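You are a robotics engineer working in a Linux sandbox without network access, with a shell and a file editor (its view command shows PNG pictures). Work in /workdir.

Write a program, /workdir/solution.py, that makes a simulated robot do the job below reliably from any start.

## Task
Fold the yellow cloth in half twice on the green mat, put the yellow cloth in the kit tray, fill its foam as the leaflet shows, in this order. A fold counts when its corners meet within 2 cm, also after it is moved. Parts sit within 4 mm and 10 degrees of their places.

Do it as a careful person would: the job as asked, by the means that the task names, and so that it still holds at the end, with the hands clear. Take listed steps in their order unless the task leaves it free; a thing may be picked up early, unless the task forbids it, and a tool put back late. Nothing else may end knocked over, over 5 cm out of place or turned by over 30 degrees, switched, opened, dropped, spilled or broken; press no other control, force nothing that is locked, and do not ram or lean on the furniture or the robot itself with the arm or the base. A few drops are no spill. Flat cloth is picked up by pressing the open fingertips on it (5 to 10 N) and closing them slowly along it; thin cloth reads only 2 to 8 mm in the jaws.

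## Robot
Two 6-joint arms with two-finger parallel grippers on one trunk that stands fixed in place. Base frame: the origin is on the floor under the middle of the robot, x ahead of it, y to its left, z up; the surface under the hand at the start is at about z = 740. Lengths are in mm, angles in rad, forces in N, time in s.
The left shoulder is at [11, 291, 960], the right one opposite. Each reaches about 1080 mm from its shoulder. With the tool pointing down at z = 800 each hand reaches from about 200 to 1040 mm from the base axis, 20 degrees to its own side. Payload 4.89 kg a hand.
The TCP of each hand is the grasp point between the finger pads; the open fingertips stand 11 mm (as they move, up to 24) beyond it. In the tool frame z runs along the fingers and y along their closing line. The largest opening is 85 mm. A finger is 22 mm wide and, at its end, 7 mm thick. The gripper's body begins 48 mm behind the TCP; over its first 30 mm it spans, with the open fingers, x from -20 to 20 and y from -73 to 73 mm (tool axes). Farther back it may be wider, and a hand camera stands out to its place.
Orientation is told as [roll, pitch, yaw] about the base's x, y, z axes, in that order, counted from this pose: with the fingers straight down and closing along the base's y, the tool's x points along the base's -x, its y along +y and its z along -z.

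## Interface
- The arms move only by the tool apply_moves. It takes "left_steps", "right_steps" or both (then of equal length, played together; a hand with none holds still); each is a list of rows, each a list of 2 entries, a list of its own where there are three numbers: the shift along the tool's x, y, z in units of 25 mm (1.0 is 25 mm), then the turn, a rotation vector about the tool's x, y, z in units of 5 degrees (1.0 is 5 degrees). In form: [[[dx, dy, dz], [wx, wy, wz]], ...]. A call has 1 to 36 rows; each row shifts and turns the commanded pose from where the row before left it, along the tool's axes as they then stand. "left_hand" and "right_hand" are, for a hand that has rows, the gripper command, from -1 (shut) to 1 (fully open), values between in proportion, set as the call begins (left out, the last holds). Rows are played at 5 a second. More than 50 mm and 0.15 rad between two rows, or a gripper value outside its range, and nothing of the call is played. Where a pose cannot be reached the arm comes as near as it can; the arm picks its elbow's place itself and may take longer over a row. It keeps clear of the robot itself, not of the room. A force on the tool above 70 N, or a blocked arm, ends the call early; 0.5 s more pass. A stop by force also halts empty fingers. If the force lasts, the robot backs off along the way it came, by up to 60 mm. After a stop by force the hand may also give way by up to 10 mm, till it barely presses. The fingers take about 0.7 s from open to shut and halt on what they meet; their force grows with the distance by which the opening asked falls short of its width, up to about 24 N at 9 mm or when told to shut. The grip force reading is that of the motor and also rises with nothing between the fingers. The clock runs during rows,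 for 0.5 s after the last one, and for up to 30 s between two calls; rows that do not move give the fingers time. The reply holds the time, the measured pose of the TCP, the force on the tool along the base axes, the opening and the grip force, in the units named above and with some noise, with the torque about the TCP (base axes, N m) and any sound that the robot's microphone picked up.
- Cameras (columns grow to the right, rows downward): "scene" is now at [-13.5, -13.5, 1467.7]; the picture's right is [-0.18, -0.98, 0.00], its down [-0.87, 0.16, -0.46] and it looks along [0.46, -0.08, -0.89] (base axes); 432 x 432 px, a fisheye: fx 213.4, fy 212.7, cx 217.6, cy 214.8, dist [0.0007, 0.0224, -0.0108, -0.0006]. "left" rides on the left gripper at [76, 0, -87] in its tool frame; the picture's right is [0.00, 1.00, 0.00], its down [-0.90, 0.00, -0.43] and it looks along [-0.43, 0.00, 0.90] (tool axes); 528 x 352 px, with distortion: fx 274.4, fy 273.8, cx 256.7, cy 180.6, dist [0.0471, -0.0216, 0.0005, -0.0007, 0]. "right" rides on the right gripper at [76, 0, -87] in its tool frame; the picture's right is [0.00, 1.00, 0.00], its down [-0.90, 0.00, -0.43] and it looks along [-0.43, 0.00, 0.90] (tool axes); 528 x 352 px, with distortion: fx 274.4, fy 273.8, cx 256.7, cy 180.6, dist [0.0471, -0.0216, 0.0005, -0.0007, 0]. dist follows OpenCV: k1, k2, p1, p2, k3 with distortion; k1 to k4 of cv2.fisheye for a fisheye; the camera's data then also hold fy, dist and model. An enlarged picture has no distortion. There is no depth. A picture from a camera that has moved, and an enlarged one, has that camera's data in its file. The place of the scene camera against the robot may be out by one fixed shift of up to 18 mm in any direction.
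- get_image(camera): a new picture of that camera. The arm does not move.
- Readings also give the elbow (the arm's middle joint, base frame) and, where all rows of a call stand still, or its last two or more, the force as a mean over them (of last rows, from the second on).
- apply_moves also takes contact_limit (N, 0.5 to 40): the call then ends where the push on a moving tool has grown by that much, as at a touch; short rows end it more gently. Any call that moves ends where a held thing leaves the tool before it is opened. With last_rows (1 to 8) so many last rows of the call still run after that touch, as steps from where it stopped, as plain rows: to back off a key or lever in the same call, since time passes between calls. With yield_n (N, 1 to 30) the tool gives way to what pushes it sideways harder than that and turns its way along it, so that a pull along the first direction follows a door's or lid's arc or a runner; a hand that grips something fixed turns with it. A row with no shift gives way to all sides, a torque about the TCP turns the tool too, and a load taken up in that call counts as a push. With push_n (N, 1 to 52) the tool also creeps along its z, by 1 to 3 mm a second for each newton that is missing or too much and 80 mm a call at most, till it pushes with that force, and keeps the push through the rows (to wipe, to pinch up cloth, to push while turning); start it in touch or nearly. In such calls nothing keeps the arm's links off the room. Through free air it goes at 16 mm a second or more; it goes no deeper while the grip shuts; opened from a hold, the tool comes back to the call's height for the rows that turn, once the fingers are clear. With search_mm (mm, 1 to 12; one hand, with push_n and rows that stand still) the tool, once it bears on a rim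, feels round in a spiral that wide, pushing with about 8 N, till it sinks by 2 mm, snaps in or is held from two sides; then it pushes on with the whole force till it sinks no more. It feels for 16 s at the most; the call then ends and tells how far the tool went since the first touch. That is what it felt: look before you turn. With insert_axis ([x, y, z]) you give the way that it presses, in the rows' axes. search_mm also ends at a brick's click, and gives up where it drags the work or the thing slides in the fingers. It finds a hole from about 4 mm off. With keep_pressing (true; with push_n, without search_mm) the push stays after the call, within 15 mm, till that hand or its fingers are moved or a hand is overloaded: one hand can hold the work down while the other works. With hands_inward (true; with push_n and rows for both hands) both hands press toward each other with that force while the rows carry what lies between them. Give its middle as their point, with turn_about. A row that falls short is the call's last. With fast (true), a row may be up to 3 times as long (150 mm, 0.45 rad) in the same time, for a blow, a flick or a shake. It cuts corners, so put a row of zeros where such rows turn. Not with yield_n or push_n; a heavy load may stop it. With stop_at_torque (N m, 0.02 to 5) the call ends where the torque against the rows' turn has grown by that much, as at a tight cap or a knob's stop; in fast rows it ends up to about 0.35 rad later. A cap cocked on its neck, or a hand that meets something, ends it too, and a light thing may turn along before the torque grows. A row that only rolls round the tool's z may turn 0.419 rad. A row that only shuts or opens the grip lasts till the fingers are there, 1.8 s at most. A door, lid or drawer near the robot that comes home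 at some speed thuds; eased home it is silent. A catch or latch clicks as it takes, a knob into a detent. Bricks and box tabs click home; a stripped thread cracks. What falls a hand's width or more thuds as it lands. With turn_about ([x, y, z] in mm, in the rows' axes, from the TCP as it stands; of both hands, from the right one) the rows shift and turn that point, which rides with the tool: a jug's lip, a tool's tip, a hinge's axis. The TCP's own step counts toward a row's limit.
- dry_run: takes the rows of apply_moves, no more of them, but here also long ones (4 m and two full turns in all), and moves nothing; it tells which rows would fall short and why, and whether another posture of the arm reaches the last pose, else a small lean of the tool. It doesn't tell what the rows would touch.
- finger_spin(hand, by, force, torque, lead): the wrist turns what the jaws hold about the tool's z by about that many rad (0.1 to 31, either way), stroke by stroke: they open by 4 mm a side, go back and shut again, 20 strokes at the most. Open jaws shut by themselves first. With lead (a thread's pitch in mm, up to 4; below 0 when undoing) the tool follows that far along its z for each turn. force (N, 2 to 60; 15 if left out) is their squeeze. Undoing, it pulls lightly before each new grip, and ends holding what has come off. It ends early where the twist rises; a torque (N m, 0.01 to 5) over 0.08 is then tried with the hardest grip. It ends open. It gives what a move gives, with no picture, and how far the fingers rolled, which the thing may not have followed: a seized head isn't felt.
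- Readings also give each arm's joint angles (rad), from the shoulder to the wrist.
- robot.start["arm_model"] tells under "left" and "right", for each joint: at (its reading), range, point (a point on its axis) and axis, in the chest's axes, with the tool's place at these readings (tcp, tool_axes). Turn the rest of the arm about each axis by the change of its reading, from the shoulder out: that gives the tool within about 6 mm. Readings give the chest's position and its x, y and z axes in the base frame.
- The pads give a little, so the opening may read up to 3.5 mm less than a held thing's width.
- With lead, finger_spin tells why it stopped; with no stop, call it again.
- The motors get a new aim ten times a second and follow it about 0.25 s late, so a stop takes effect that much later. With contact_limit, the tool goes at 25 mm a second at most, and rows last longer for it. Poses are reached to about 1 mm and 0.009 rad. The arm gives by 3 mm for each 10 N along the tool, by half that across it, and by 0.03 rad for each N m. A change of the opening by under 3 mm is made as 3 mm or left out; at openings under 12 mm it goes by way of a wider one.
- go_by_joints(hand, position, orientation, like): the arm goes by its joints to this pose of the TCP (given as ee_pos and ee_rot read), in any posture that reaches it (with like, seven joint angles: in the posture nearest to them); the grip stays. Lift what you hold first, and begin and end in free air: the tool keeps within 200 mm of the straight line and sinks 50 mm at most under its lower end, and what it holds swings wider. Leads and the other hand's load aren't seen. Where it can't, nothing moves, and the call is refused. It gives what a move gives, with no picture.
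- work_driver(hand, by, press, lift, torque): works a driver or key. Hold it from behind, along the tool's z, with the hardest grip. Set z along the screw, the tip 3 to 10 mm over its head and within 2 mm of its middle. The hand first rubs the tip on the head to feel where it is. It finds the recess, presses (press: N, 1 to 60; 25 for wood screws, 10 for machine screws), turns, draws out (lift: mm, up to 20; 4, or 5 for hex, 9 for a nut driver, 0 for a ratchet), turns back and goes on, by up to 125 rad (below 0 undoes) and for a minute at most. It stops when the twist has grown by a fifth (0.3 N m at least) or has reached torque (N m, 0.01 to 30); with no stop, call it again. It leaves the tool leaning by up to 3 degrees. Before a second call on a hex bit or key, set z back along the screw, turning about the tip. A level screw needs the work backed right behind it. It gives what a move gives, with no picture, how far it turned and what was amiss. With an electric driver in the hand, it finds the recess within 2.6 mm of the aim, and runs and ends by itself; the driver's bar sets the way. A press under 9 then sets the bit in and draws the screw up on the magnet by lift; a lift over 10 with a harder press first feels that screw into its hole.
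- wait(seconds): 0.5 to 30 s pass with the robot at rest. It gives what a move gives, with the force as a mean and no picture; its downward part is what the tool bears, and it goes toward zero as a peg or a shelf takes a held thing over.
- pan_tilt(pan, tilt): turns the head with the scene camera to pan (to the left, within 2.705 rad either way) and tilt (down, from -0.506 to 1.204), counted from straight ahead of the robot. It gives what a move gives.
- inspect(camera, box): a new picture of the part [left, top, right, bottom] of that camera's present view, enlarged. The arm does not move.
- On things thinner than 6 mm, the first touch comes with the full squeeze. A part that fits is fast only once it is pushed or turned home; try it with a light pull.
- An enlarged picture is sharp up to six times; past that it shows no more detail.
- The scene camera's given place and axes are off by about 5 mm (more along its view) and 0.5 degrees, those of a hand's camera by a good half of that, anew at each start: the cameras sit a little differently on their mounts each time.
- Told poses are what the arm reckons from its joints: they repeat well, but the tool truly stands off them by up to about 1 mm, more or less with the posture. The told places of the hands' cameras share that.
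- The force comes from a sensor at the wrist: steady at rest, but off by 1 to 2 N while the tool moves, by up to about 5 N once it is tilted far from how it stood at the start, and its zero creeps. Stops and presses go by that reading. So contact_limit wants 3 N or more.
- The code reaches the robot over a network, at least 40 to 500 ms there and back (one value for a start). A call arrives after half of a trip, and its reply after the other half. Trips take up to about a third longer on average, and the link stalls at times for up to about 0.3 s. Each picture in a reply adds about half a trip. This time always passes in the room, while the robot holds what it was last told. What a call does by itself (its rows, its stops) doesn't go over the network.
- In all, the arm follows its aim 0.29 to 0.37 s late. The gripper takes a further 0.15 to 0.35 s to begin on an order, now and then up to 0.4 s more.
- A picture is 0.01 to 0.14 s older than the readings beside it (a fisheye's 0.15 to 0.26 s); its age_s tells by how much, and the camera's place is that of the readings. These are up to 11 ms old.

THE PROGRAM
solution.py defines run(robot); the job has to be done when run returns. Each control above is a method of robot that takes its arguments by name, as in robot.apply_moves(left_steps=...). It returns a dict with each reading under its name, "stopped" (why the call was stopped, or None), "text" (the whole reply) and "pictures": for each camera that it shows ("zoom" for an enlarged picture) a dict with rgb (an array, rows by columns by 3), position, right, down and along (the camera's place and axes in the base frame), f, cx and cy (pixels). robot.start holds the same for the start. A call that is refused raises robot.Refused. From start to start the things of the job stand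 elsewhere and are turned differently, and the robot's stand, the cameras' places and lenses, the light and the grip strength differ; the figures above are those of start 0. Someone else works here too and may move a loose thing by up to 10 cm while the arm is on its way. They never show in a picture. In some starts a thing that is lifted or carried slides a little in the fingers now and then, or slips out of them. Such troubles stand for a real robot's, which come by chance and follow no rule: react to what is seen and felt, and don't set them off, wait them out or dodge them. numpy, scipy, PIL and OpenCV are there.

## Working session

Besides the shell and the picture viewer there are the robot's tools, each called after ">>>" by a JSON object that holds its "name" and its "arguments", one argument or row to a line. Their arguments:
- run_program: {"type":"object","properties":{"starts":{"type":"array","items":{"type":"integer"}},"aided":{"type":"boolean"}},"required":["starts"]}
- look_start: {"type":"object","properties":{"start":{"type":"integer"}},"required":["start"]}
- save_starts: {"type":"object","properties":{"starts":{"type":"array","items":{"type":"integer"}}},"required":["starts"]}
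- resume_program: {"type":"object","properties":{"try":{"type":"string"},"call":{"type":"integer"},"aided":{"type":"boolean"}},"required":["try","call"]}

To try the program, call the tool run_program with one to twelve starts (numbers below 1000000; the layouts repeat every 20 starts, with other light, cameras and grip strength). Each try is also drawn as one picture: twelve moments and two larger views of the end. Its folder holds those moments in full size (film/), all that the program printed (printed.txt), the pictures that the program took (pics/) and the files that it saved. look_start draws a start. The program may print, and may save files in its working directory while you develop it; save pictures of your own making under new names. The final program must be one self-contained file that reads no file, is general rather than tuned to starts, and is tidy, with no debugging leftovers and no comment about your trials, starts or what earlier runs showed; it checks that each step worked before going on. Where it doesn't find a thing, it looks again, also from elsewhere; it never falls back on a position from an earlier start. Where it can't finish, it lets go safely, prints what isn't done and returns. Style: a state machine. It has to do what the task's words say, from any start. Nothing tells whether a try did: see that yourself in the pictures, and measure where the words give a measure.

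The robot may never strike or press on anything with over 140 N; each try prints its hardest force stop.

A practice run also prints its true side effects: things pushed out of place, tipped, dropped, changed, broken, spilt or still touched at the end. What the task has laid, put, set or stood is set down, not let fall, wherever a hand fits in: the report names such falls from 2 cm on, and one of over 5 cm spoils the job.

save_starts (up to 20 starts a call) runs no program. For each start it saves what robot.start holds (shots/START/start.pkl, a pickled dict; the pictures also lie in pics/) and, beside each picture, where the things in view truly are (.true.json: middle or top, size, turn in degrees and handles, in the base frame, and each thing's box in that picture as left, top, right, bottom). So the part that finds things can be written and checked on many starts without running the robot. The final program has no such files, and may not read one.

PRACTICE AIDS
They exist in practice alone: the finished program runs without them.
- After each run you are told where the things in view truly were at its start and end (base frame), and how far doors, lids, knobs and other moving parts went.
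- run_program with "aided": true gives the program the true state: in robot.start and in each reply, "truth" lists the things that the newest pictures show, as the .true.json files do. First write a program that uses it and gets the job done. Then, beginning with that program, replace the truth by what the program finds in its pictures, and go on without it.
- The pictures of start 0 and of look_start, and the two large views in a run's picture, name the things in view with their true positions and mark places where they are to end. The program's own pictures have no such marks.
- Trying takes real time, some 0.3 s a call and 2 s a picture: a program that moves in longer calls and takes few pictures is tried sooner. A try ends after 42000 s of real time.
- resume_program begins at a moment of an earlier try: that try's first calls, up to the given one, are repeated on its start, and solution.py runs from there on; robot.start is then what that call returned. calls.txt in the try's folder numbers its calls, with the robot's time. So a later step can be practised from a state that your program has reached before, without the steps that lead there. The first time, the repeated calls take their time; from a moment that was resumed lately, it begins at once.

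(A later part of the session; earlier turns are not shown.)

>>> {"name": "run_program", "arguments": {
  "starts": [0,1,2,3,4,5,6,7,8,9],
  "aided": true
}}

```text
start 0: the program ran to its end; ended at 212 s after 113 calls; force stops 0; side effects: microfibre is still touched; picture: runs/134_start0/film.png
truly, at the start (base frame, mm): yellow cloth middle [771.0, 245.0, 759.0], its own corners [[745.0, 285.0, 748.0], [690.0, 237.0, 745.0], [881.0, 188.0, 745.0], [884.0, 318.0, 745.0]], 31% lying open; green mat top [775.0, 180.0, 744.0], turned 90.0 degrees; kit tray top [680.0, -190.0, 744.0], turned -90.0 degrees; blue spray bottle middle [791.0, -335.0, 789.0], turned -42.0 degrees; red primer bottle middle [868.0, -366.0, 774.0], turned -27.0 degrees; green wax tube middle [481.0, -212.0, 780.0], turned 6.0 degrees; pocket squeegee middle [609.0, -345.0, 789.0], turned -90.0 degrees; felt block middle [708.0, -438.0, 770.0], turned 129.0 degrees; kit tray middle [730.0, -190.0, 755.0], turned -90.0 degrees
truly, at the end (base frame, mm): yellow cloth middle [640.0, 203.0, 747.0], its own corners [[480.0, 319.0, 741.0], [539.0, 161.0, 767.0], [766.0, 54.0, 745.0], [771.0, 347.0, 745.0]], 79% lying open; green mat top [775.0, 180.0, 744.0], turned 90.0 degrees; kit tray middle [730.0, -190.0, 755.0], turned -90.0 degrees

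start 1: the program ran to its end; ended at 383 s after 166 calls; force stops 0; side effects: none; picture: runs/134_start1/film.png
truly, at the start (base frame, mm): yellow cloth middle [739.0, 270.0, 762.0], its own corners [[701.0, 306.0, 745.0], [654.0, 249.0, 745.0], [836.0, 223.0, 745.0], [853.0, 340.0, 745.0]], 34% lying open; green mat top [725.0, 180.0, 744.0], turned 90.0 degrees; kit tray top [630.0, -190.0, 744.0], turned -90.0 degrees; blue spray bottle middle [658.0, -406.0, 789.0], turned -98.0 degrees; red primer bottle middle [781.0, -449.0, 774.0], turned 80.0 degrees; green wax tube middle [827.0, -351.0, 780.0], turned 20.0 degrees; pocket squeegee middle [559.0, -345.0, 789.0], turned -90.0 degrees; felt block middle [478.0, -296.0, 770.0], turned 130.0 degrees; kit tray middle [680.0, -190.0, 755.0], turned -90.0 degrees
truly, at the end (base frame, mm): yellow cloth middle [623.0, -195.0, 748.0], its own corners [[692.0, -127.0, 745.0], [692.0, -138.0, 750.0], [692.0, -126.0, 748.0], [690.0, -122.0, 746.0]], 27% lying open; green mat top [725.0, 180.0, 744.0], turned 90.0 degrees; kit tray top [630.0, -190.0, 744.0], turned -90.0 degrees; blue spray bottle middle [658.0, -406.0, 789.0], turned -98.0 degrees; red primer bottle middle [781.0, -449.0, 774.0], turned 80.0 degrees; green wax tube middle [827.0, -351.0, 780.0], turned 20.0 degrees; pocket squeegee middle [559.0, -345.0, 789.0], turned -90.0 degrees; felt block middle [478.0, -296.0, 770.0], turned 130.0 degrees; kit tray middle [680.0, -190.0, 755.0], turned -90.0 degrees; cleaning kit leaflet middle [984.0, -285.0, 873.0], turned -90.0 degrees

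start 2: the program ran to its end; ended at 413 s after 203 calls; force stops 0; side effects: none; picture: runs/134_start2/film.png
truly, at the start (base frame, mm): yellow cloth middle [789.0, 172.0, 758.0], its own corners [[770.0, 223.0, 749.0], [709.0, 186.0, 745.0], [861.0, 69.0, 745.0], [906.0, 220.0, 746.0]], 37% lying open; green mat top [725.0, 180.0, 744.0], turned 90.0 degrees; kit tray top [630.0, -190.0, 744.0], turned -90.0 degrees; blue spray bottle middle [625.0, -346.0, 789.0], turned 179.0 degrees; red primer bottle middle [770.0, -385.0, 774.0], turned 57.0 degrees; green wax tube middle [443.0, -239.0, 780.0], turned 16.0 degrees; pocket squeegee middle [559.0, -345.0, 789.0], turned -90.0 degrees; felt block middle [677.0, -472.0, 770.0], turned -126.0 degrees; kit tray middle [680.0, -190.0, 755.0], turned -90.0 degrees
truly, at the end (base frame, mm): yellow cloth middle [621.0, -195.0, 748.0], its own corners [[693.0, -128.0, 745.0], [691.0, -140.0, 754.0], [692.0, -130.0, 748.0], [692.0, -126.0, 746.0]], 26% lying open; green mat top [725.0, 180.0, 744.0], turned 90.0 degrees; kit tray top [630.0, -190.0, 744.0], turned -90.0 degrees; blue spray bottle middle [625.0, -346.0, 789.0], turned 179.0 degrees; red primer bottle middle [770.0, -385.0, 774.0], turned 57.0 degrees; green wax tube middle [443.0, -239.0, 780.0], turned 16.0 degrees; pocket squeegee middle [559.0, -345.0, 789.0], turned -90.0 degrees; felt block middle [677.0, -472.0, 770.0], turned -126.0 degrees; kit tray middle [680.0, -190.0, 755.0], turned -90.0 degrees; cleaning kit leaflet middle [959.0, -293.0, 873.0], turned -88.0 degrees

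start 3: the program ran to its end; ended at 317 s after 156 calls; force stops 0; side effects: none; picture: runs/134_start3/film.png
truly, at the start (base frame, mm): yellow cloth middle [759.0, 264.0, 759.0], its own corners [[721.0, 332.0, 761.0], [681.0, 264.0, 745.0], [849.0, 171.0, 746.0], [891.0, 317.0, 745.0]], 32% lying open; green mat top [725.0, 180.0, 744.0], turned 90.0 degrees; kit tray top [630.0, -190.0, 744.0], turned -90.0 degrees; blue spray bottle middle [647.0, -431.0, 789.0], turned -131.0 degrees; red primer bottle middle [664.0, -379.0, 774.0], turned -6.0 degrees; green wax tube middle [808.0, -374.0, 780.0], turned 58.0 degrees; pocket squeegee middle [559.0, -345.0, 789.0], turned -90.0 degrees; felt block middle [470.0, -422.0, 770.0], turned -134.0 degrees; kit tray middle [680.0, -190.0, 755.0], turned -90.0 degrees
truly, at the end (base frame, mm): yellow cloth middle [622.0, -195.0, 748.0], its own corners [[693.0, -128.0, 745.0], [686.0, -144.0, 753.0], [692.0, -123.0, 746.0], [689.0, -123.0, 745.0]], 27% lying open; green mat top [725.0, 180.0, 744.0], turned 90.0 degrees; kit tray top [630.0, -190.0, 744.0], turned -90.0 degrees; blue spray bottle middle [647.0, -431.0, 789.0], turned -131.0 degrees; red primer bottle middle [664.0, -379.0, 774.0], turned -6.0 degrees; green wax tube middle [808.0, -374.0, 780.0], turned 58.0 degrees; pocket squeegee middle [559.0, -345.0, 789.0], turned -90.0 degrees; felt block middle [470.0, -422.0, 770.0], turned -134.0 degrees; kit tray middle [680.0, -190.0, 755.0], turned -90.0 degrees; cleaning kit leaflet middle [984.0, -285.0, 873.0], turned -90.0 degrees

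start 4: the program ran to its end; ended at 512 s after 252 calls; force stops 0; side effects: none; picture: runs/134_start4/film.png
truly, at the start (base frame, mm): yellow cloth middle [736.0, 213.0, 761.0], its own corners [[699.0, 258.0, 745.0], [664.0, 195.0, 745.0], [850.0, 216.0, 745.0], [798.0, 338.0, 745.0]], 30% lying open; green mat top [675.0, 180.0, 744.0], turned 90.0 degrees; kit tray top [580.0, -190.0, 744.0], turned -90.0 degrees; blue spray bottle middle [733.0, -427.0, 789.0], turned -82.0 degrees; red primer bottle middle [759.0, -358.0, 774.0], turned 19.0 degrees; green wax tube middle [562.0, -344.0, 780.0], turned -133.0 degrees; pocket squeegee middle [509.0, -345.0, 789.0], turned -90.0 degrees; felt block middle [659.0, -347.0, 770.0], turned -109.0 degrees; kit tray middle [630.0, -190.0, 755.0], turned -90.0 degrees
truly, at the end (base frame, mm): yellow cloth middle [600.0, 200.0, 746.0], its own corners [[488.0, 320.0, 745.0], [444.0, 73.0, 741.0], [723.0, 39.0, 745.0], [740.0, 310.0, 745.0]], 96% lying open; green mat top [675.0, 180.0, 744.0], turned 90.0 degrees; kit tray top [580.0, -190.0, 744.0], turned -90.0 degrees; blue spray bottle middle [733.0, -427.0, 789.0], turned -82.0 degrees; red primer bottle middle [759.0, -358.0, 774.0], turned 19.0 degrees; green wax tube middle [562.0, -344.0, 780.0], turned -133.0 degrees; pocket squeegee middle [509.0, -345.0, 789.0], turned -90.0 degrees; felt block middle [659.0, -347.0, 770.0], turned -109.0 degrees; kit tray middle [630.0, -190.0, 755.0], turned -90.0 degrees; cleaning kit leaflet middle [911.0, -305.0, 873.0], turned -86.0 degrees

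start 5: the program ran to its end; ended at 76 s after 41 calls; force stops 0; side effects: microfibre is still touched; picture: runs/134_start5/film.png
truly, at the start (base frame, mm): yellow cloth middle [641.0, 194.0, 760.0], its own corners [[595.0, 226.0, 758.0], [568.0, 159.0, 745.0], [759.0, 144.0, 745.0], [742.0, 298.0, 747.0]], 32% lying open; green mat top [675.0, 180.0, 744.0], turned 90.0 degrees; kit tray top [580.0, -190.0, 744.0], turned -90.0 degrees; blue spray bottle middle [681.0, -410.0, 789.0], turned -118.0 degrees; red primer bottle middle [617.0, -355.0, 774.0], turned 105.0 degrees; green wax tube middle [765.0, -371.0, 780.0], turned 141.0 degrees; pocket squeegee middle [509.0, -345.0, 789.0], turned -90.0 degrees; felt block middle [578.0, -460.0, 770.0], turned -22.0 degrees; kit tray middle [630.0, -190.0, 755.0], turned -90.0 degrees
truly, at the end (base frame, mm): yellow cloth middle [675.0, 90.0, 747.0], its own corners [[533.0, 233.0, 745.0], [550.0, -53.0, 745.0], [751.0, -55.0, 745.0], [730.0, 238.0, 745.0]], 80% lying open; green mat top [675.0, 180.0, 744.0], turned 90.0 degrees; kit tray top [580.0, -190.0, 744.0], turned -90.0 degrees; kit tray middle [630.0, -190.0, 755.0], turned -90.0 degrees

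start 6: the program ran to its end; ended at 328 s after 153 calls; force stops 0; side effects: none; picture: runs/134_start6/film.png
truly, at the start (base frame, mm): yellow cloth middle [854.0, 152.0, 758.0], its own corners [[821.0, 198.0, 749.0], [773.0, 145.0, 745.0], [957.0, 91.0, 745.0], [954.0, 240.0, 747.0]], 35% lying open; green mat top [775.0, 80.0, 744.0], turned 90.0 degrees; kit tray top [680.0, -290.0, 744.0], turned -90.0 degrees; blue spray bottle middle [806.0, -470.0, 789.0], turned -100.0 degrees; red primer bottle middle [874.0, -468.0, 774.0], turned 58.0 degrees; green wax tube middle [722.0, -473.0, 780.0], turned -132.0 degrees; pocket squeegee middle [609.0, -445.0, 789.0], turned -90.0 degrees; felt block middle [862.0, -530.0, 770.0], turned -168.0 degrees; kit tray middle [730.0, -290.0, 755.0], turned -90.0 degrees
truly, at the end (base frame, mm): yellow cloth middle [668.0, -295.0, 749.0], its own corners [[736.0, -225.0, 745.0], [740.0, -237.0, 755.0], [739.0, -229.0, 752.0], [735.0, -223.0, 746.0]], 27% lying open; green mat top [775.0, 80.0, 744.0], turned 90.0 degrees; kit tray top [680.0, -290.0, 744.0], turned -90.0 degrees; blue spray bottle middle [806.0, -470.0, 789.0], turned -100.0 degrees; red primer bottle middle [874.0, -468.0, 774.0], turned 58.0 degrees; green wax tube middle [722.0, -473.0, 780.0], turned -132.0 degrees; pocket squeegee middle [609.0, -445.0, 789.0], turned -90.0 degrees; felt block middle [862.0, -530.0, 770.0], turned -168.0 degrees; kit tray middle [730.0, -290.0, 755.0], turned -90.0 degrees; cleaning kit leaflet middle [1014.0, -390.0, 873.0], turned -90.0 degrees

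start 7: the program ran to its end; ended at 318 s after 160 calls; force stops 0; side effects: none; picture: runs/134_start7/film.png
truly, at the start (base frame, mm): yellow cloth middle [765.0, 146.0, 757.0], its own corners [[730.0, 194.0, 753.0], [685.0, 139.0, 745.0], [878.0, 97.0, 745.0], [870.0, 256.0, 746.0]], 40% lying open; green mat top [775.0, 130.0, 744.0], turned 90.0 degrees; kit tray top [680.0, -240.0, 744.0], turned -90.0 degrees; blue spray bottle middle [670.0, -499.0, 789.0], turned -94.0 degrees; red primer bottle middle [824.0, -427.0, 774.0], turned 78.0 degrees; green wax tube middle [504.0, -442.0, 780.0], turned 160.0 degrees; pocket squeegee middle [609.0, -395.0, 789.0], turned -90.0 degrees; felt block middle [756.0, -433.0, 770.0], turned 24.0 degrees; kit tray middle [730.0, -240.0, 755.0], turned -90.0 degrees
truly, at the end (base frame, mm): yellow cloth middle [673.0, -244.0, 748.0], its own corners [[740.0, -173.0, 745.0], [737.0, -194.0, 751.0], [738.0, -170.0, 748.0], [739.0, -168.0, 746.0]], 27% lying open; green mat top [775.0, 130.0, 744.0], turned 90.0 degrees; kit tray top [680.0, -240.0, 744.0], turned -90.0 degrees; blue spray bottle middle [670.0, -499.0, 789.0], turned -94.0 degrees; red primer bottle middle [824.0, -427.0, 774.0], turned 78.0 degrees; green wax tube middle [504.0, -442.0, 780.0], turned 160.0 degrees; pocket squeegee middle [609.0, -395.0, 789.0], turned -90.0 degrees; felt block middle [756.0, -433.0, 770.0], turned 24.0 degrees; kit tray middle [730.0, -240.0, 755.0], turned -90.0 degrees; cleaning kit leaflet middle [1034.0, -335.0, 873.0], turned -90.0 degrees

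start 8: the program ran to its end; ended at 284 s after 143 calls; force stops 0; side effects: none; picture: runs/134_start8/film.png
truly, at the start (base frame, mm): yellow cloth middle [698.0, 249.0, 759.0], its own corners [[672.0, 286.0, 745.0], [611.0, 240.0, 745.0], [788.0, 169.0, 745.0], [808.0, 329.0, 745.0]], 37% lying open; green mat top [725.0, 130.0, 744.0], turned 90.0 degrees; kit tray top [630.0, -240.0, 744.0], turned -90.0 degrees; blue spray bottle middle [698.0, -439.0, 789.0], turned -10.0 degrees; red primer bottle middle [774.0, -457.0, 774.0], turned -23.0 degrees; green wax tube middle [704.0, -530.0, 780.0], turned -162.0 degrees; pocket squeegee middle [559.0, -395.0, 789.0], turned -90.0 degrees; felt block middle [633.0, -402.0, 770.0], turned 83.0 degrees
truly, at the end (base frame, mm): yellow cloth middle [621.0, -244.0, 748.0], its own corners [[689.0, -175.0, 745.0], [692.0, -184.0, 750.0], [690.0, -171.0, 749.0], [686.0, -171.0, 745.0]], 26% lying open; green mat top [725.0, 130.0, 744.0], turned 90.0 degrees; kit tray top [630.0, -240.0, 744.0], turned -90.0 degrees; blue spray bottle middle [698.0, -439.0, 789.0], turned -10.0 degrees; red primer bottle middle [774.0, -457.0, 774.0], turned -23.0 degrees; green wax tube middle [704.0, -530.0, 780.0], turned -162.0 degrees; pocket squeegee middle [559.0, -395.0, 789.0], turned -90.0 degrees; felt block middle [633.0, -402.0, 770.0], turned 83.0 degrees; kit tray middle [680.0, -240.0, 755.0], turned -90.0 degrees; cleaning kit leaflet middle [973.0, -351.0, 873.0], turned -91.0 degrees

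start 9: the program ran to its end; ended at 305 s after 142 calls; force stops 0; side effects: none; picture: runs/134_start9/film.png
truly, at the start (base frame, mm): yellow cloth middle [674.0, 271.0, 758.0], its own corners [[657.0, 314.0, 748.0], [591.0, 285.0, 745.0], [753.0, 163.0, 745.0], [802.0, 311.0, 745.0]], 33% lying open; green mat top [675.0, 180.0, 744.0], turned 90.0 degrees; kit tray top [580.0, -190.0, 744.0], turned -90.0 degrees; blue spray bottle middle [605.0, -358.0, 789.0], turned -51.0 degrees; red primer bottle middle [350.0, -285.0, 774.0], turned 3.0 degrees; green wax tube middle [674.0, -349.0, 780.0], turned 54.0 degrees; pocket squeegee middle [509.0, -345.0, 789.0], turned -90.0 degrees; felt block middle [663.0, -451.0, 770.0], turned -61.0 degrees; cleaning kit leaflet middle [897.0, -355.0, 873.0], turned -91.0 degrees; kit tray middle [630.0, -190.0, 755.0], turned -90.0 degrees
truly, at the end (base frame, mm): yellow cloth middle [571.0, -196.0, 748.0], its own corners [[642.0, -129.0, 745.0], [642.0, -137.0, 752.0], [638.0, -123.0, 746.0], [636.0, -121.0, 745.0]], 27% lying open; green mat top [675.0, 180.0, 744.0], turned 90.0 degrees; kit tray top [580.0, -190.0, 744.0], turned -90.0 degrees; blue spray bottle middle [605.0, -358.0, 789.0], turned -51.0 degrees; red primer bottle middle [350.0, -285.0, 774.0], turned 3.0 degrees; green wax tube middle [674.0, -349.0, 780.0], turned 54.0 degrees; pocket squeegee middle [509.0, -345.0, 789.0], turned -90.0 degrees; felt block middle [663.0, -451.0, 770.0], turned -61.0 degrees; kit tray middle [630.0, -190.0, 755.0], turned -90.0 degrees; cleaning kit leaflet middle [897.0, -355.0, 873.0], turned -91.0 degrees
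```

```bash
cd /workdir && ls && wc -l src/*.py dev/*.py | tail -60
```

```text
MUJOCO_LOG.TXT
data
dev
pics
runs
shots
sim
solution.py
src
start0
view
    35 dev/f4.py
    45 dev/f5.py
    16 dev/f6.py
    21 dev/fake.py
     9 dev/fine.py
    27 dev/g1.py
    22 dev/g2.py
    28 dev/g3.py
    17 dev/g4.py
    18 dev/ga.py
    10 dev/h1.py
     7 dev/h2.py
    10 dev/h3.py
    19 dev/h4.py
     3 dev/h5.py
     9 dev/j1.py
    16 dev/j2.py
    16 dev/j3.py
    12 dev/k1.py
    35 dev/k2.py
    26 dev/k3.py
    29 dev/k4.py
     3 dev/k5.py
     3 dev/k6.py
     9 dev/k7.py
    28 dev/k8.py
    61 dev/lib0.py
     7 dev/looks.py
    46 dev/m1.py
    13 dev/m2.py
    15 dev/mont.py
    52 dev/old_body.py
   214 dev/old_core.py
    33 dev/p1.py
    16 dev/p2.py
    18 dev/r1.py
     3 dev/r2.py
    16 dev/r3.py
    26 dev/r4.py
    29 dev/r5.py
    16 dev/r6.py
    11 dev/rows.py
    27 dev/spade.py
    18 dev/t1.py
    16 dev/t_cloth.py
    11 dev/t_open.py
    15 dev/t_parts.py
    15 dev/t_vis.py
    19 dev/t_vis2.py
    15 dev/t_vis3.py
    12 dev/u1.py
    14 dev/u2.py
     8 dev/u3.py
     8 dev/u4.py
    13 dev/v1.py
    33 dev/vis0.py
    53 dev/w.py
    61 dev/wrap.py
    16 dev/x.py
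  2923 total
```

```bash
cd /workdir && cat src/40_cloth.py
```

```text
# ------------------------------------------------------------------- cloth

class Pair:
    """Both hands side by side on the cloth; its frame lies midway between them."""

    def __init__(self, left, right, splay=0.0, yaws=(-90.0, 90.0)):
        self.frame = Frame((left + right) / 2, bearing(left - right) - 90)
        self.half = norm(left - right) / 2
        self.splay = dict(zip(HANDS, np.broadcast_to(splay, 2)))
        self.yaws = dict(zip(HANDS, yaws))

    def poses(self, frame, height, lean=0.0):
        """The hands about a frame, at a height over the mat, the wrists leaned back."""
        poses = {}
        for hand in HANDS:
            axes = leaned(tool(frame.yaw + self.yaws[hand]), SIDE[hand] * frame.left, self.splay[hand])
            poses[hand] = at(frame.point(0, SIDE[hand] * self.half), MAT + height), leaned(axes, -frame.ahead, lean)
        return poses

    def along(self, frame, stations):
        """The path through stations (ahead of a frame, height, lean)."""
        return [self.poses(frame.moved(ahead), height, lean) for ahead, height, lean in stations]

    def toward(self, goal, share):
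        """A frame part of the way from the pair's own to another one."""
        start = self.frame
        return Frame(start.origin + share * (goal.origin - start.origin), start.yaw + share * wrap(goal.yaw - start.yaw))

    def carried(self, goal, heights, leans):
        """The path to another frame, with the heights and leans spread evenly along it."""
        return [self.poses(self.toward(goal, share), *(np.interp(share, np.linspace(0, 1, len(values)), values)
                                                       for values in (heights, leans))) for share in np.linspace(0, 1, 9)]


def to_upper_finger(axes):
    return axes[:, 1] * np.sign(axes[2, 1])


def edge_point(outline, frame, left=0.0):
    """Where the outline ends straight ahead of a frame, so far to the left."""
    local = frame.local(outline)
    near = local[np.abs(local[:, 1] - left) < 6]
    if not len(near):
        raise StepFailed("the cloth has an odd shape")
    return frame.point(near[:, 0].max(), left)


def edge_direction(outline, corner, inward):
    """The way the outline runs from a corner, to the side that leads more inward."""
    start = np.roll(outline, -np.argmin(np.linalg.norm(outline - corner, axis=1)), 0)
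    ways = [unit(side[np.argmax(np.linalg.norm(side - corner, axis=1) > 60)] - corner) for side in (start, start[::-1])]
    return max(ways, key=lambda way: way @ inward)


class Cloth:
    """Opening, folding and stowing the cloth."""

    PRESS = 3.5
    FLAP = 48.0         # a pleat this far from the hem falls open again by its weight
    INSET = 13.0        # of a pinch from the side
    FREE_END = 55.0     # of the first fold beyond the right hand, for the left to take
    CORNER, NEAR_HINGE = 135.0, 26.0    # where the hands hold the first fold, from the second
    PAGE_TURN = ((6, -89, 46, 35, 3, 18), (24, -71, 70, 28, 9, 32), (55, -38, 80, 25, 15, 55), (71, -2, 75, 23, 15, 78),
                 (68, 33, 65, 25, 8, 106), (50, 57, 50, 32, 2, 140), (25, 72, 34, 42, 0, 170), (6, 82, 22, 45, 0, 180))
    LAYING = ((230, 137, 30), (180, 128, 30), (140, 118, 30), (100, 106, 30), (75, 92, 30),
              (45, 60, 30), (27, 28, 33), (16, 14, 35), (0, 12, 35))

    def __init__(self, arms, eyes, mat):
        self.arms, self.eyes, self.mat = arms, eyes, mat
        self.home = Frame((mat.origin[0] - 65, max(mat.origin[1] - 75, 20)), mat.yaw)
        self.hang = {1: self.home.moved(-105), -1: self.home.moved(720 - self.home.origin[0])}   # by the way it is laid
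        self.fold = Frame((mat.origin[0] - 145, min(mat.origin[1] - 30, 110)), mat.yaw)
        self.place = mat.origin
        self.outline = None
        self.wanted = {}
        self.trail = mat.ahead      # the side that trailed when it was last laid, and so lies open

    def look(self, distance=420.0, thickness=2.0):
        for _ in range(4):
            picture = self.eyes.look("left", at(self.place, MAT), distance)
            plan = Plan(picture, self.place, 260, MAT + thickness)
            outlines = plan.outlines(yellow(plan.rgb), 5000)
            if not outlines:
                self.place = self.eyes.survey(yellow, 5000)
                continue
            aim, self.place, self.outline = self.place, centroid(outlines[0]), outlines[0]
            if norm(self.place - aim) < 45:
                DEV("look", round(area(self.outline)), box(self.outline)[1].round(), box(self.outline)[0].yaw, TRUE())
                SAVE(plan, "look")
                return
        raise StepFailed("the cloth is not in full view")

    def check_hold(self, hands=HANDS):
        if not all(self.arms.EMPTY < self.arms.width(hand) < 14 for hand in hands):
            raise StepFailed("the cloth is not in the fingers")

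    def bear(self, hands, opening, next_opening):
        """Close the fingertips a little and even out their press on the cloth; tells how far off it is then."""
        def excess(hand):
            return self.arms.force(hand)[2] - self.wanted[hand]

        growth = drawn_back(opening) - drawn_back(next_opening)
        self.arms.nudge({hand: (growth + excess(hand) / STIFFNESS) * UP for hand in hands}, next_opening)
        return max(abs(excess(hand)) for hand in hands)

    def press(self, poses, opening, force=PRESS, height=MAT + 110):
        """Set the open fingertips on the cloth."""
        self.arms.travel({hand: (tip + 30 * UP, axes) for hand, (tip, axes) in poses.items()}, opening, height)
        self.arms.rest(poses, 2)
        self.wanted.update({hand: self.arms.force(hand)[2] + force for hand in poses})
        self.arms.follow([{hand: (tip - drawn_back(opening) * UP, axes) for hand, (tip, axes) in poses.items()}], speed=100)
        if not any(self.bear(poses, opening, opening) < 1 for _ in range(14)):
            raise StepFailed("the fingertips do not rest on the cloth")
        DEV("  pressed", {h: round(self.arms.tip(h)[2] - MAT + drawn_back(opening), 1) for h in poses})

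    def tighten(self, hands):
        """Jaws that have halted on loose cloth squeeze fully only on a new order."""
        slack = [hand for hand in hands if self.arms.squeeze(hand) < 15]
        if slack:
            self.arms.rest(slack, 1, 3.1)
            self.arms.rest(slack, 1, 0)

    def shut(self, hands):
        self.arms.rest(hands, 1, 0)
        self.tighten(hands)

    def close(self, hands, opening):
        """Close the pressed fingertips step by step; tells which hands caught nothing."""
        openings = [*np.linspace(opening, 14, round((opening - 14) / 9) + 1), 0]
        for before, after in zip(openings, openings[1:]):
            self.bear(hands, before, after)
        self.tighten(hands)
        DEV("  take", {h: (self.arms.width(h), self.arms.squeeze(h)) for h in hands}, TRUE())
        return [hand for hand in hands if self.arms.width(hand) < self.arms.EMPTY]

    def pinch(self, poses, openings, force=PRESS, height=MAT + 110):
        """Pinch up the top layer; a hand that misses tries the next opening."""
        for opening in openings:
            self.press(poses, opening, force, height)
            poses = {hand: poses[hand] for hand in self.close(poses, opening)}
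            if not poses:
                return
        raise StepFailed("the fingers did not catch the cloth")

    def let_go(self, hands=HANDS):
        """Open the jaws at once, so that the pleat in them springs out, and leave upward."""
        self.arms.rest(hands, 5, 70)
        self.arms.shift(hands, 50 * UP, speed=120)

    def set_down(self):
        """Lay whatever the fingers still hold on the mat, trailing, and let it go."""
        hands = [hand for hand in HANDS if self.arms.EMPTY < self.arms.width(hand) < 14]
        if hands:
            middle = np.mean([self.arms.tip(hand) for hand in hands], 0)
            onward = 1 if middle[0] < self.home.origin[0] else -1
            self.arms.shift(HANDS, at(self.home.point(110 * onward, 0), MAT + 25) - middle, speed=120)
            self.place, self.trail = self.home.origin, -onward * self.home.ahead
        self.let_go()

    def corners(self, outward, fan=45.0):
        return [extreme(self.outline, heading(outward + turn)) for turn in (fan, -fan)]

    def draw_near(self):
        """Drag the cloth by its near end toward the robot, till both hands reach its far end."""
        way = unit(vec(200, 0) - self.place)
        near = self.outline[self.outline @ way > (self.outline @ way).max() - 70].mean(0) - 8 * way
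        ends = list(zip(HANDS, self.corners(0)))
        pull = next((pull for pull in range(0, 250, 10)
                     if all(self.arms.body.reaches(hand, at(end + pull * way, MAT + 130), tool()) for hand, end in ends)), 250) + 40
        self.pinch({"left": (at(near, MAT + 8), tool())}, (60, 70, 80))
        self.arms.follow([{"left": (at(near + run * way, MAT + 17), tool())} for run in (0, pull)], speed=140)
        self.let_go(["left"])
        self.place, self.trail = self.place + pull * way, -way

    def drag(self, spots, way, distance, opening=30):
        """Draw the cloth along under pressed fingertips; what is tucked under on the trailing side rolls out."""
        self.press({hand: (at(spot, MAT + 3), tool(wrap(bearing(way), 180))) for hand, spot in spots.items()}, opening, 6)
        self.arms.shift(spots, at(distance * way, 0), speed=70, push_n=7)
        DEV("  dragged", [self.arms.force(h) for h in spots], TRUE())
        self.arms.nudge(dict.fromkeys(spots, 30 * UP), opening + 4)
        self.place = self.place + distance * way

    def smooth(self):
        """Drag the laid cloth by the edge that trailed, then by its left edge."""
        out = box(self.outline, bearing(self.trail))[0]
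        inward = -np.sign(out.left[1])
        corner = Frame(max(self.corners(out.yaw), key=lambda point: point[1]), out.yaw)
        self.drag({hand: edge_point(self.outline, corner, inward * run) - 18 * out.ahead
                   for hand, run in zip(HANDS, (32, 200))}, out.ahead, 125)
        self.look()
        out = box(self.outline, 90)[0]
        self.drag({"left": edge_point(self.outline, out, -10) - 18 * out.ahead}, out.ahead, 120, 78)

    def lies_open(self):
        frame, size = box(self.outline)
        diagonals = [np.ptp(self.outline @ heading(frame.yaw + turn)) for turn in (45, -45)]
        DEV("  diagonals", *diagonals)
        return area(self.outline) > 0.93 * CLOTH ** 2 and all(abs(size - CLOTH) < 14) and sum(diagonals) > 2.67 * CLOTH

    def lift_plans(self, corners):
        """Ways to take two corners and hang the cloth over the mat: (grips, pair, direction to lay it, path)."""
        for ends, yaws in product(sorted((corners, corners[::-1]), key=lambda ends: -ends[0][1]),
                                  ((-90, 90), (90, 90), (-90, -90))):
            inward = unit(self.place - (ends[0] + ends[1]) / 2)
            sides = [edge_direction(self.outline, corner, inward) for corner in ends]
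            spots = [corner + self.FLAP * side + self.INSET * left_of(side) * np.sign(left_of(side) @ (self.place - corner))
                     for corner, side in zip(ends, sides)]
            pair = Pair(*spots, np.interp(norm(spots[0] - spots[1]), (80, 180), (14, 0)), yaws)
            onward = -np.sign(pair.frame.ahead @ inward)
            grips = {hand: (at(spot, MAT + 4), leaned(tool(bearing(-onward * side) + pair.yaws[hand]),
                                                      SIDE[hand] * pair.frame.left, pair.splay[hand]))
                     for hand, spot, side in zip(HANDS, spots, sides)}
            start = {hand: (tip + 60 * UP, axes) for hand, (tip, axes) in grips.items()}
            pair.frame = pair.frame.moved(-40 * onward)
            path = pair.carried(self.hang[onward], (120, 215, 275, 290), (0, 0 if onward > 0 else 22))
            if self.arms.body.gap(start) > 2 * self.arms.LEAST_GAP and self.arms.can_follow(path, start, 10):
                yield grips, pair, onward, path

    def shake_out(self):
        """Lift the cloth by the ends of the edge that trailed, let it hang taut and lay it down trailing."""
        plan = next(self.lift_plans(self.corners(box(self.outline, bearing(self.trail))[0].yaw, 50)), None)
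        if plan is None:
            return self.draw_near()
        grips, pair, onward, path = plan
        self.pinch(grips, (50, 56, 62))
        self.arms.follow(path)
        hang, lean = self.hang[onward], 0 if onward > 0 else 22
        pair.half, pair.splay = 145, dict.fromkeys(HANDS, 0)
        self.arms.follow([pair.poses(hang, 290, lean)], speed=20, contact_limit=3)
        pair.half = norm(self.arms.tip("left") - self.arms.tip("right")) / 2 - 1
        DEV("  gap", round(2 * pair.half + 2), onward, [self.arms.width(h) for h in HANDS], TRUE())
        self.arms.follow([pair.poses(hang.moved(onward * run), height, lean if height > 180 else 10) for run, height in
                          ((-15, 255), (30, 212), (160, 75), (220, 24), (250, 10))], speed=150)
        self.arms.rest(HANDS, 4, 26)
        self.arms.follow([pair.poses(hang.moved(onward * run), height, 10) for run, height in ((295, 16), (295, 60))], speed=90)
        self.place, self.trail = hang.point(onward * 135, 0), -onward * hang.ahead

    def spread(self):
        self.look()
        for _ in range(6):
            if self.lies_open():
                return
            self.shake_out()
            self.look()
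            if box(self.outline)[1][1] > 0.85 * CLOTH and area(self.outline) > 0.6 * CLOTH ** 2:
                self.smooth()
                self.look()
        raise StepFailed("the cloth does not lie open")

    def hang_and_lay(self, pair, goal):
        """Let the held cloth hang, so that its layers line up, and lay it down trailing."""
        self.arms.follow(pair.carried(goal.moved(235), (175, 147), (10, 30)), speed=150)
        self.arms.rest(HANDS, 2)
        DEV("  hangs", [self.arms.width(h) for h in HANDS], TRUE())
        self.check_hold()
        self.arms.follow(pair.along(goal, self.LAYING), speed=90)
        DEV("  laid", TRUE())
        self.place, self.trail = goal.point(60, 0), goal.ahead

    def fold_once(self):
        """Lift the middle line till both halves hang together and lay them down; both hands keep their hold."""
        frame = box(self.outline)[0]
        middle = Pair(*((edge_point(self.outline, frame, left) + edge_point(self.outline, frame.moved(0, 0, 180), -left)) / 2
                        for left in (90, -90))).frame
        sides, insets = (middle.moved(0, 0, 90), middle.moved(0, 0, -90)), (self.INSET, self.FREE_END)
        pair = Pair(*(edge_point(self.outline, side) - inset * side.ahead for side, inset in zip(sides, insets)), yaws=(-90, -90))
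        self.pinch(pair.poses(pair.frame, 2), (39, 42, 45), 5)
        self.arms.follow([pair.poses(pair.frame, 20), pair.poses(pair.frame, 175, 10)], speed=110)
        self.hang_and_lay(pair, self.fold.moved(0, (insets[1] - insets[0]) / 2))

    def on_fold(self, hand, ahead, left, height, lean=45.0, aside=0.0, turn=0.0):
        """A hand's pose about the middle of the first fold, with its wrist leaned back and aside to the left."""
        axes = leaned(tool(self.fold.yaw - 90 + turn), self.fold.left, aside)
        return {hand: (at(self.fold.point(ahead, left), MAT + height), leaned(axes, -self.fold.ahead, lean))}

    def gape(self, hands, opening, next_opening):
        """Open or close leaned jaws so that the lower finger stays in its place."""
        openings = np.linspace(opening, next_opening, int(abs(next_opening - opening) / 18) + 2)
        for before, after in zip(openings, openings[1:]):
            self.arms.nudge({hand: (after - before) / 2 * to_upper_finger(self.arms.axes(hand))
                             + (drawn_back(after) - drawn_back(before)) * self.arms.axes(hand)[:, 2] for hand in hands}, after)

    def fold_twice(self):
        """The right hand turns its half over like a page and hands its end to the left, which presses both ends together."""
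        self.gape(["left"], 3, 14)
        self.arms.follow([self.on_fold("left", 3, self.CORNER, 12, aside=34)], speed=60)
        self.gape(["left"], 14, 66)
        self.arms.follow([self.on_fold("right", *station) for station in self.PAGE_TURN], speed=110)
        self.arms.follow([self.on_fold("right", 5, 104, 18, turn=180)], speed=60)
        self.check_hold(["right"])
        SHOT("over")
        self.gape(["left"], 66, 14)
        self.shut(["left"])
        DEV("  met", [self.arms.width(h) for h in HANDS], TRUE())
        self.check_hold()

    def square_up(self):
        """The right hand runs along its edge to the second fold, and both lay the cloth down anew."""
        self.arms.rest(["right"], 1, 14)
        self.arms.follow([self.on_fold("right", 3, left, 14, turn=180) for left in (85, self.NEAR_HINGE)], speed=50)
        self.shut(["right"])
        self.regrip(self.on_fold("left", 3, self.CORNER, 11, aside=12))
        DEV("  zipped", [self.arms.width(h) for h in HANDS], TRUE())
        SHOT("zipped")
        pair = Pair(self.fold.point(0, self.CORNER), self.fold.point(0, self.NEAR_HINGE), (12, 0))
        goal, pair.frame = pair.frame, pair.frame.moved(110)
        self.arms.follow(pair.along(goal, ((10, 40, 40), (50, 110, 30), (110, 175, 10))), speed=110)
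        self.hang_and_lay(pair, goal)

    def regrip(self, poses):
        self.arms.rest(poses, 1, 12)
        self.arms.follow([poses], speed=50)
        self.shut(poses)
        self.check_hold(poses)

    def leave(self):
        """Let the folded cloth go, with its held corner bent up a little, so that a finger gets under it again."""
        self.arms.rest(["right"], 1, 14)
        self.arms.follow([self.on_fold("right", *station, 35, turn=180) for station in ((-2, 38, 14), (-25, 38, 45), (-40, -40, 70))], speed=60)
        self.regrip(self.on_fold("left", -5, self.CORNER, 11, 35))
        self.arms.follow([self.on_fold("left", 2, self.CORNER, 8, 0), self.on_fold("left", 6, self.CORNER, 7, -20)], speed=60)
        self.arms.rest(["left"], 1, 16)
        self.arms.shift(["left"], 30 * UP, speed=60)
        self.look(300, 4)

    def scoop(self):
        """Turn the first fold up with a fingertip of each hand, go down behind it and shut the jaws."""
        def lower_finger_at(ahead, height, lean=8.0):
            return {hand: (tip + opening / 2 * to_upper_finger(axes) + drawn_back(opening) * axes[:, 2] + error[hand] * UP, axes)
                    for hand, (tip, axes) in pair.poses(pair.frame.moved(ahead), height, lean).items()}

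        frame = box(self.outline, bearing(-self.trail))[0]
        right, left = (frame.local(corner)[1] for corner in self.corners(frame.yaw, 60))
        pair = Pair(edge_point(self.outline, frame, left + 17), edge_point(self.outline, frame, right - 26), (0, 10))
        opening, error = 66, dict.fromkeys(HANDS, 0)
        self.press(lower_finger_at(-7, 2 + drawn_back(opening)), opening, 2.5)
        error = {hand: max(self.arms.tip(hand)[2] - tip[2], -1) for hand, (tip, _) in lower_finger_at(-7, 1).items()}
        DEV("  error", error)
        self.arms.follow([lower_finger_at(-7, 2.5)])
        self.arms.follow([lower_finger_at(4, 2)], speed=25)
        self.arms.follow([lower_finger_at(7, 9), lower_finger_at(12.5, 14)], speed=25)
        self.arms.follow([lower_finger_at(12.5, 2.5)], speed=25)
        SHOT("down")
        self.arms.follow([lower_finger_at(11.5, 4, 24)], speed=25)
        self.gape(HANDS, opening, 14)
        self.shut(HANDS)
        SHOT("shut")
        DEV("  shut", [self.arms.width(h) for h in HANDS], TRUE())
        return pair

    def stow(self, bay):
        """Scoop the folded cloth up by its first fold and draw it over the foam into the tray."""
        pair = self.scoop()
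        self.check_hold()
        lift = pair.poses(pair.frame.moved(30), 50, 30)
        pair.frame = pair.frame.moved(80)
        self.arms.follow([lift, *pair.carried(bay.moved(170), (175, 200, 200, 185), (20, 45))], speed=120)
        self.arms.rest(HANDS, 2)
        DEV("  hangs", [self.arms.width(h) for h in HANDS], TRUE())
        self.arms.follow(pair.along(bay, ((170, 170, 45), (130, 160, 42), (95, 143, 38), (60, 112, 35), (-5, 52, 25),
                                          (-40, 25, 12), (-55, 11, 4), (-70, 10, 0))), speed=70)
        DEV("  laid", TRUE())
        self.arms.rest(HANDS, 1, 18)
        self.arms.shift(HANDS, 50 * UP, speed=60)
        self.place, self.trail = bay.origin, bay.ahead
        self.look(300, 4)
```

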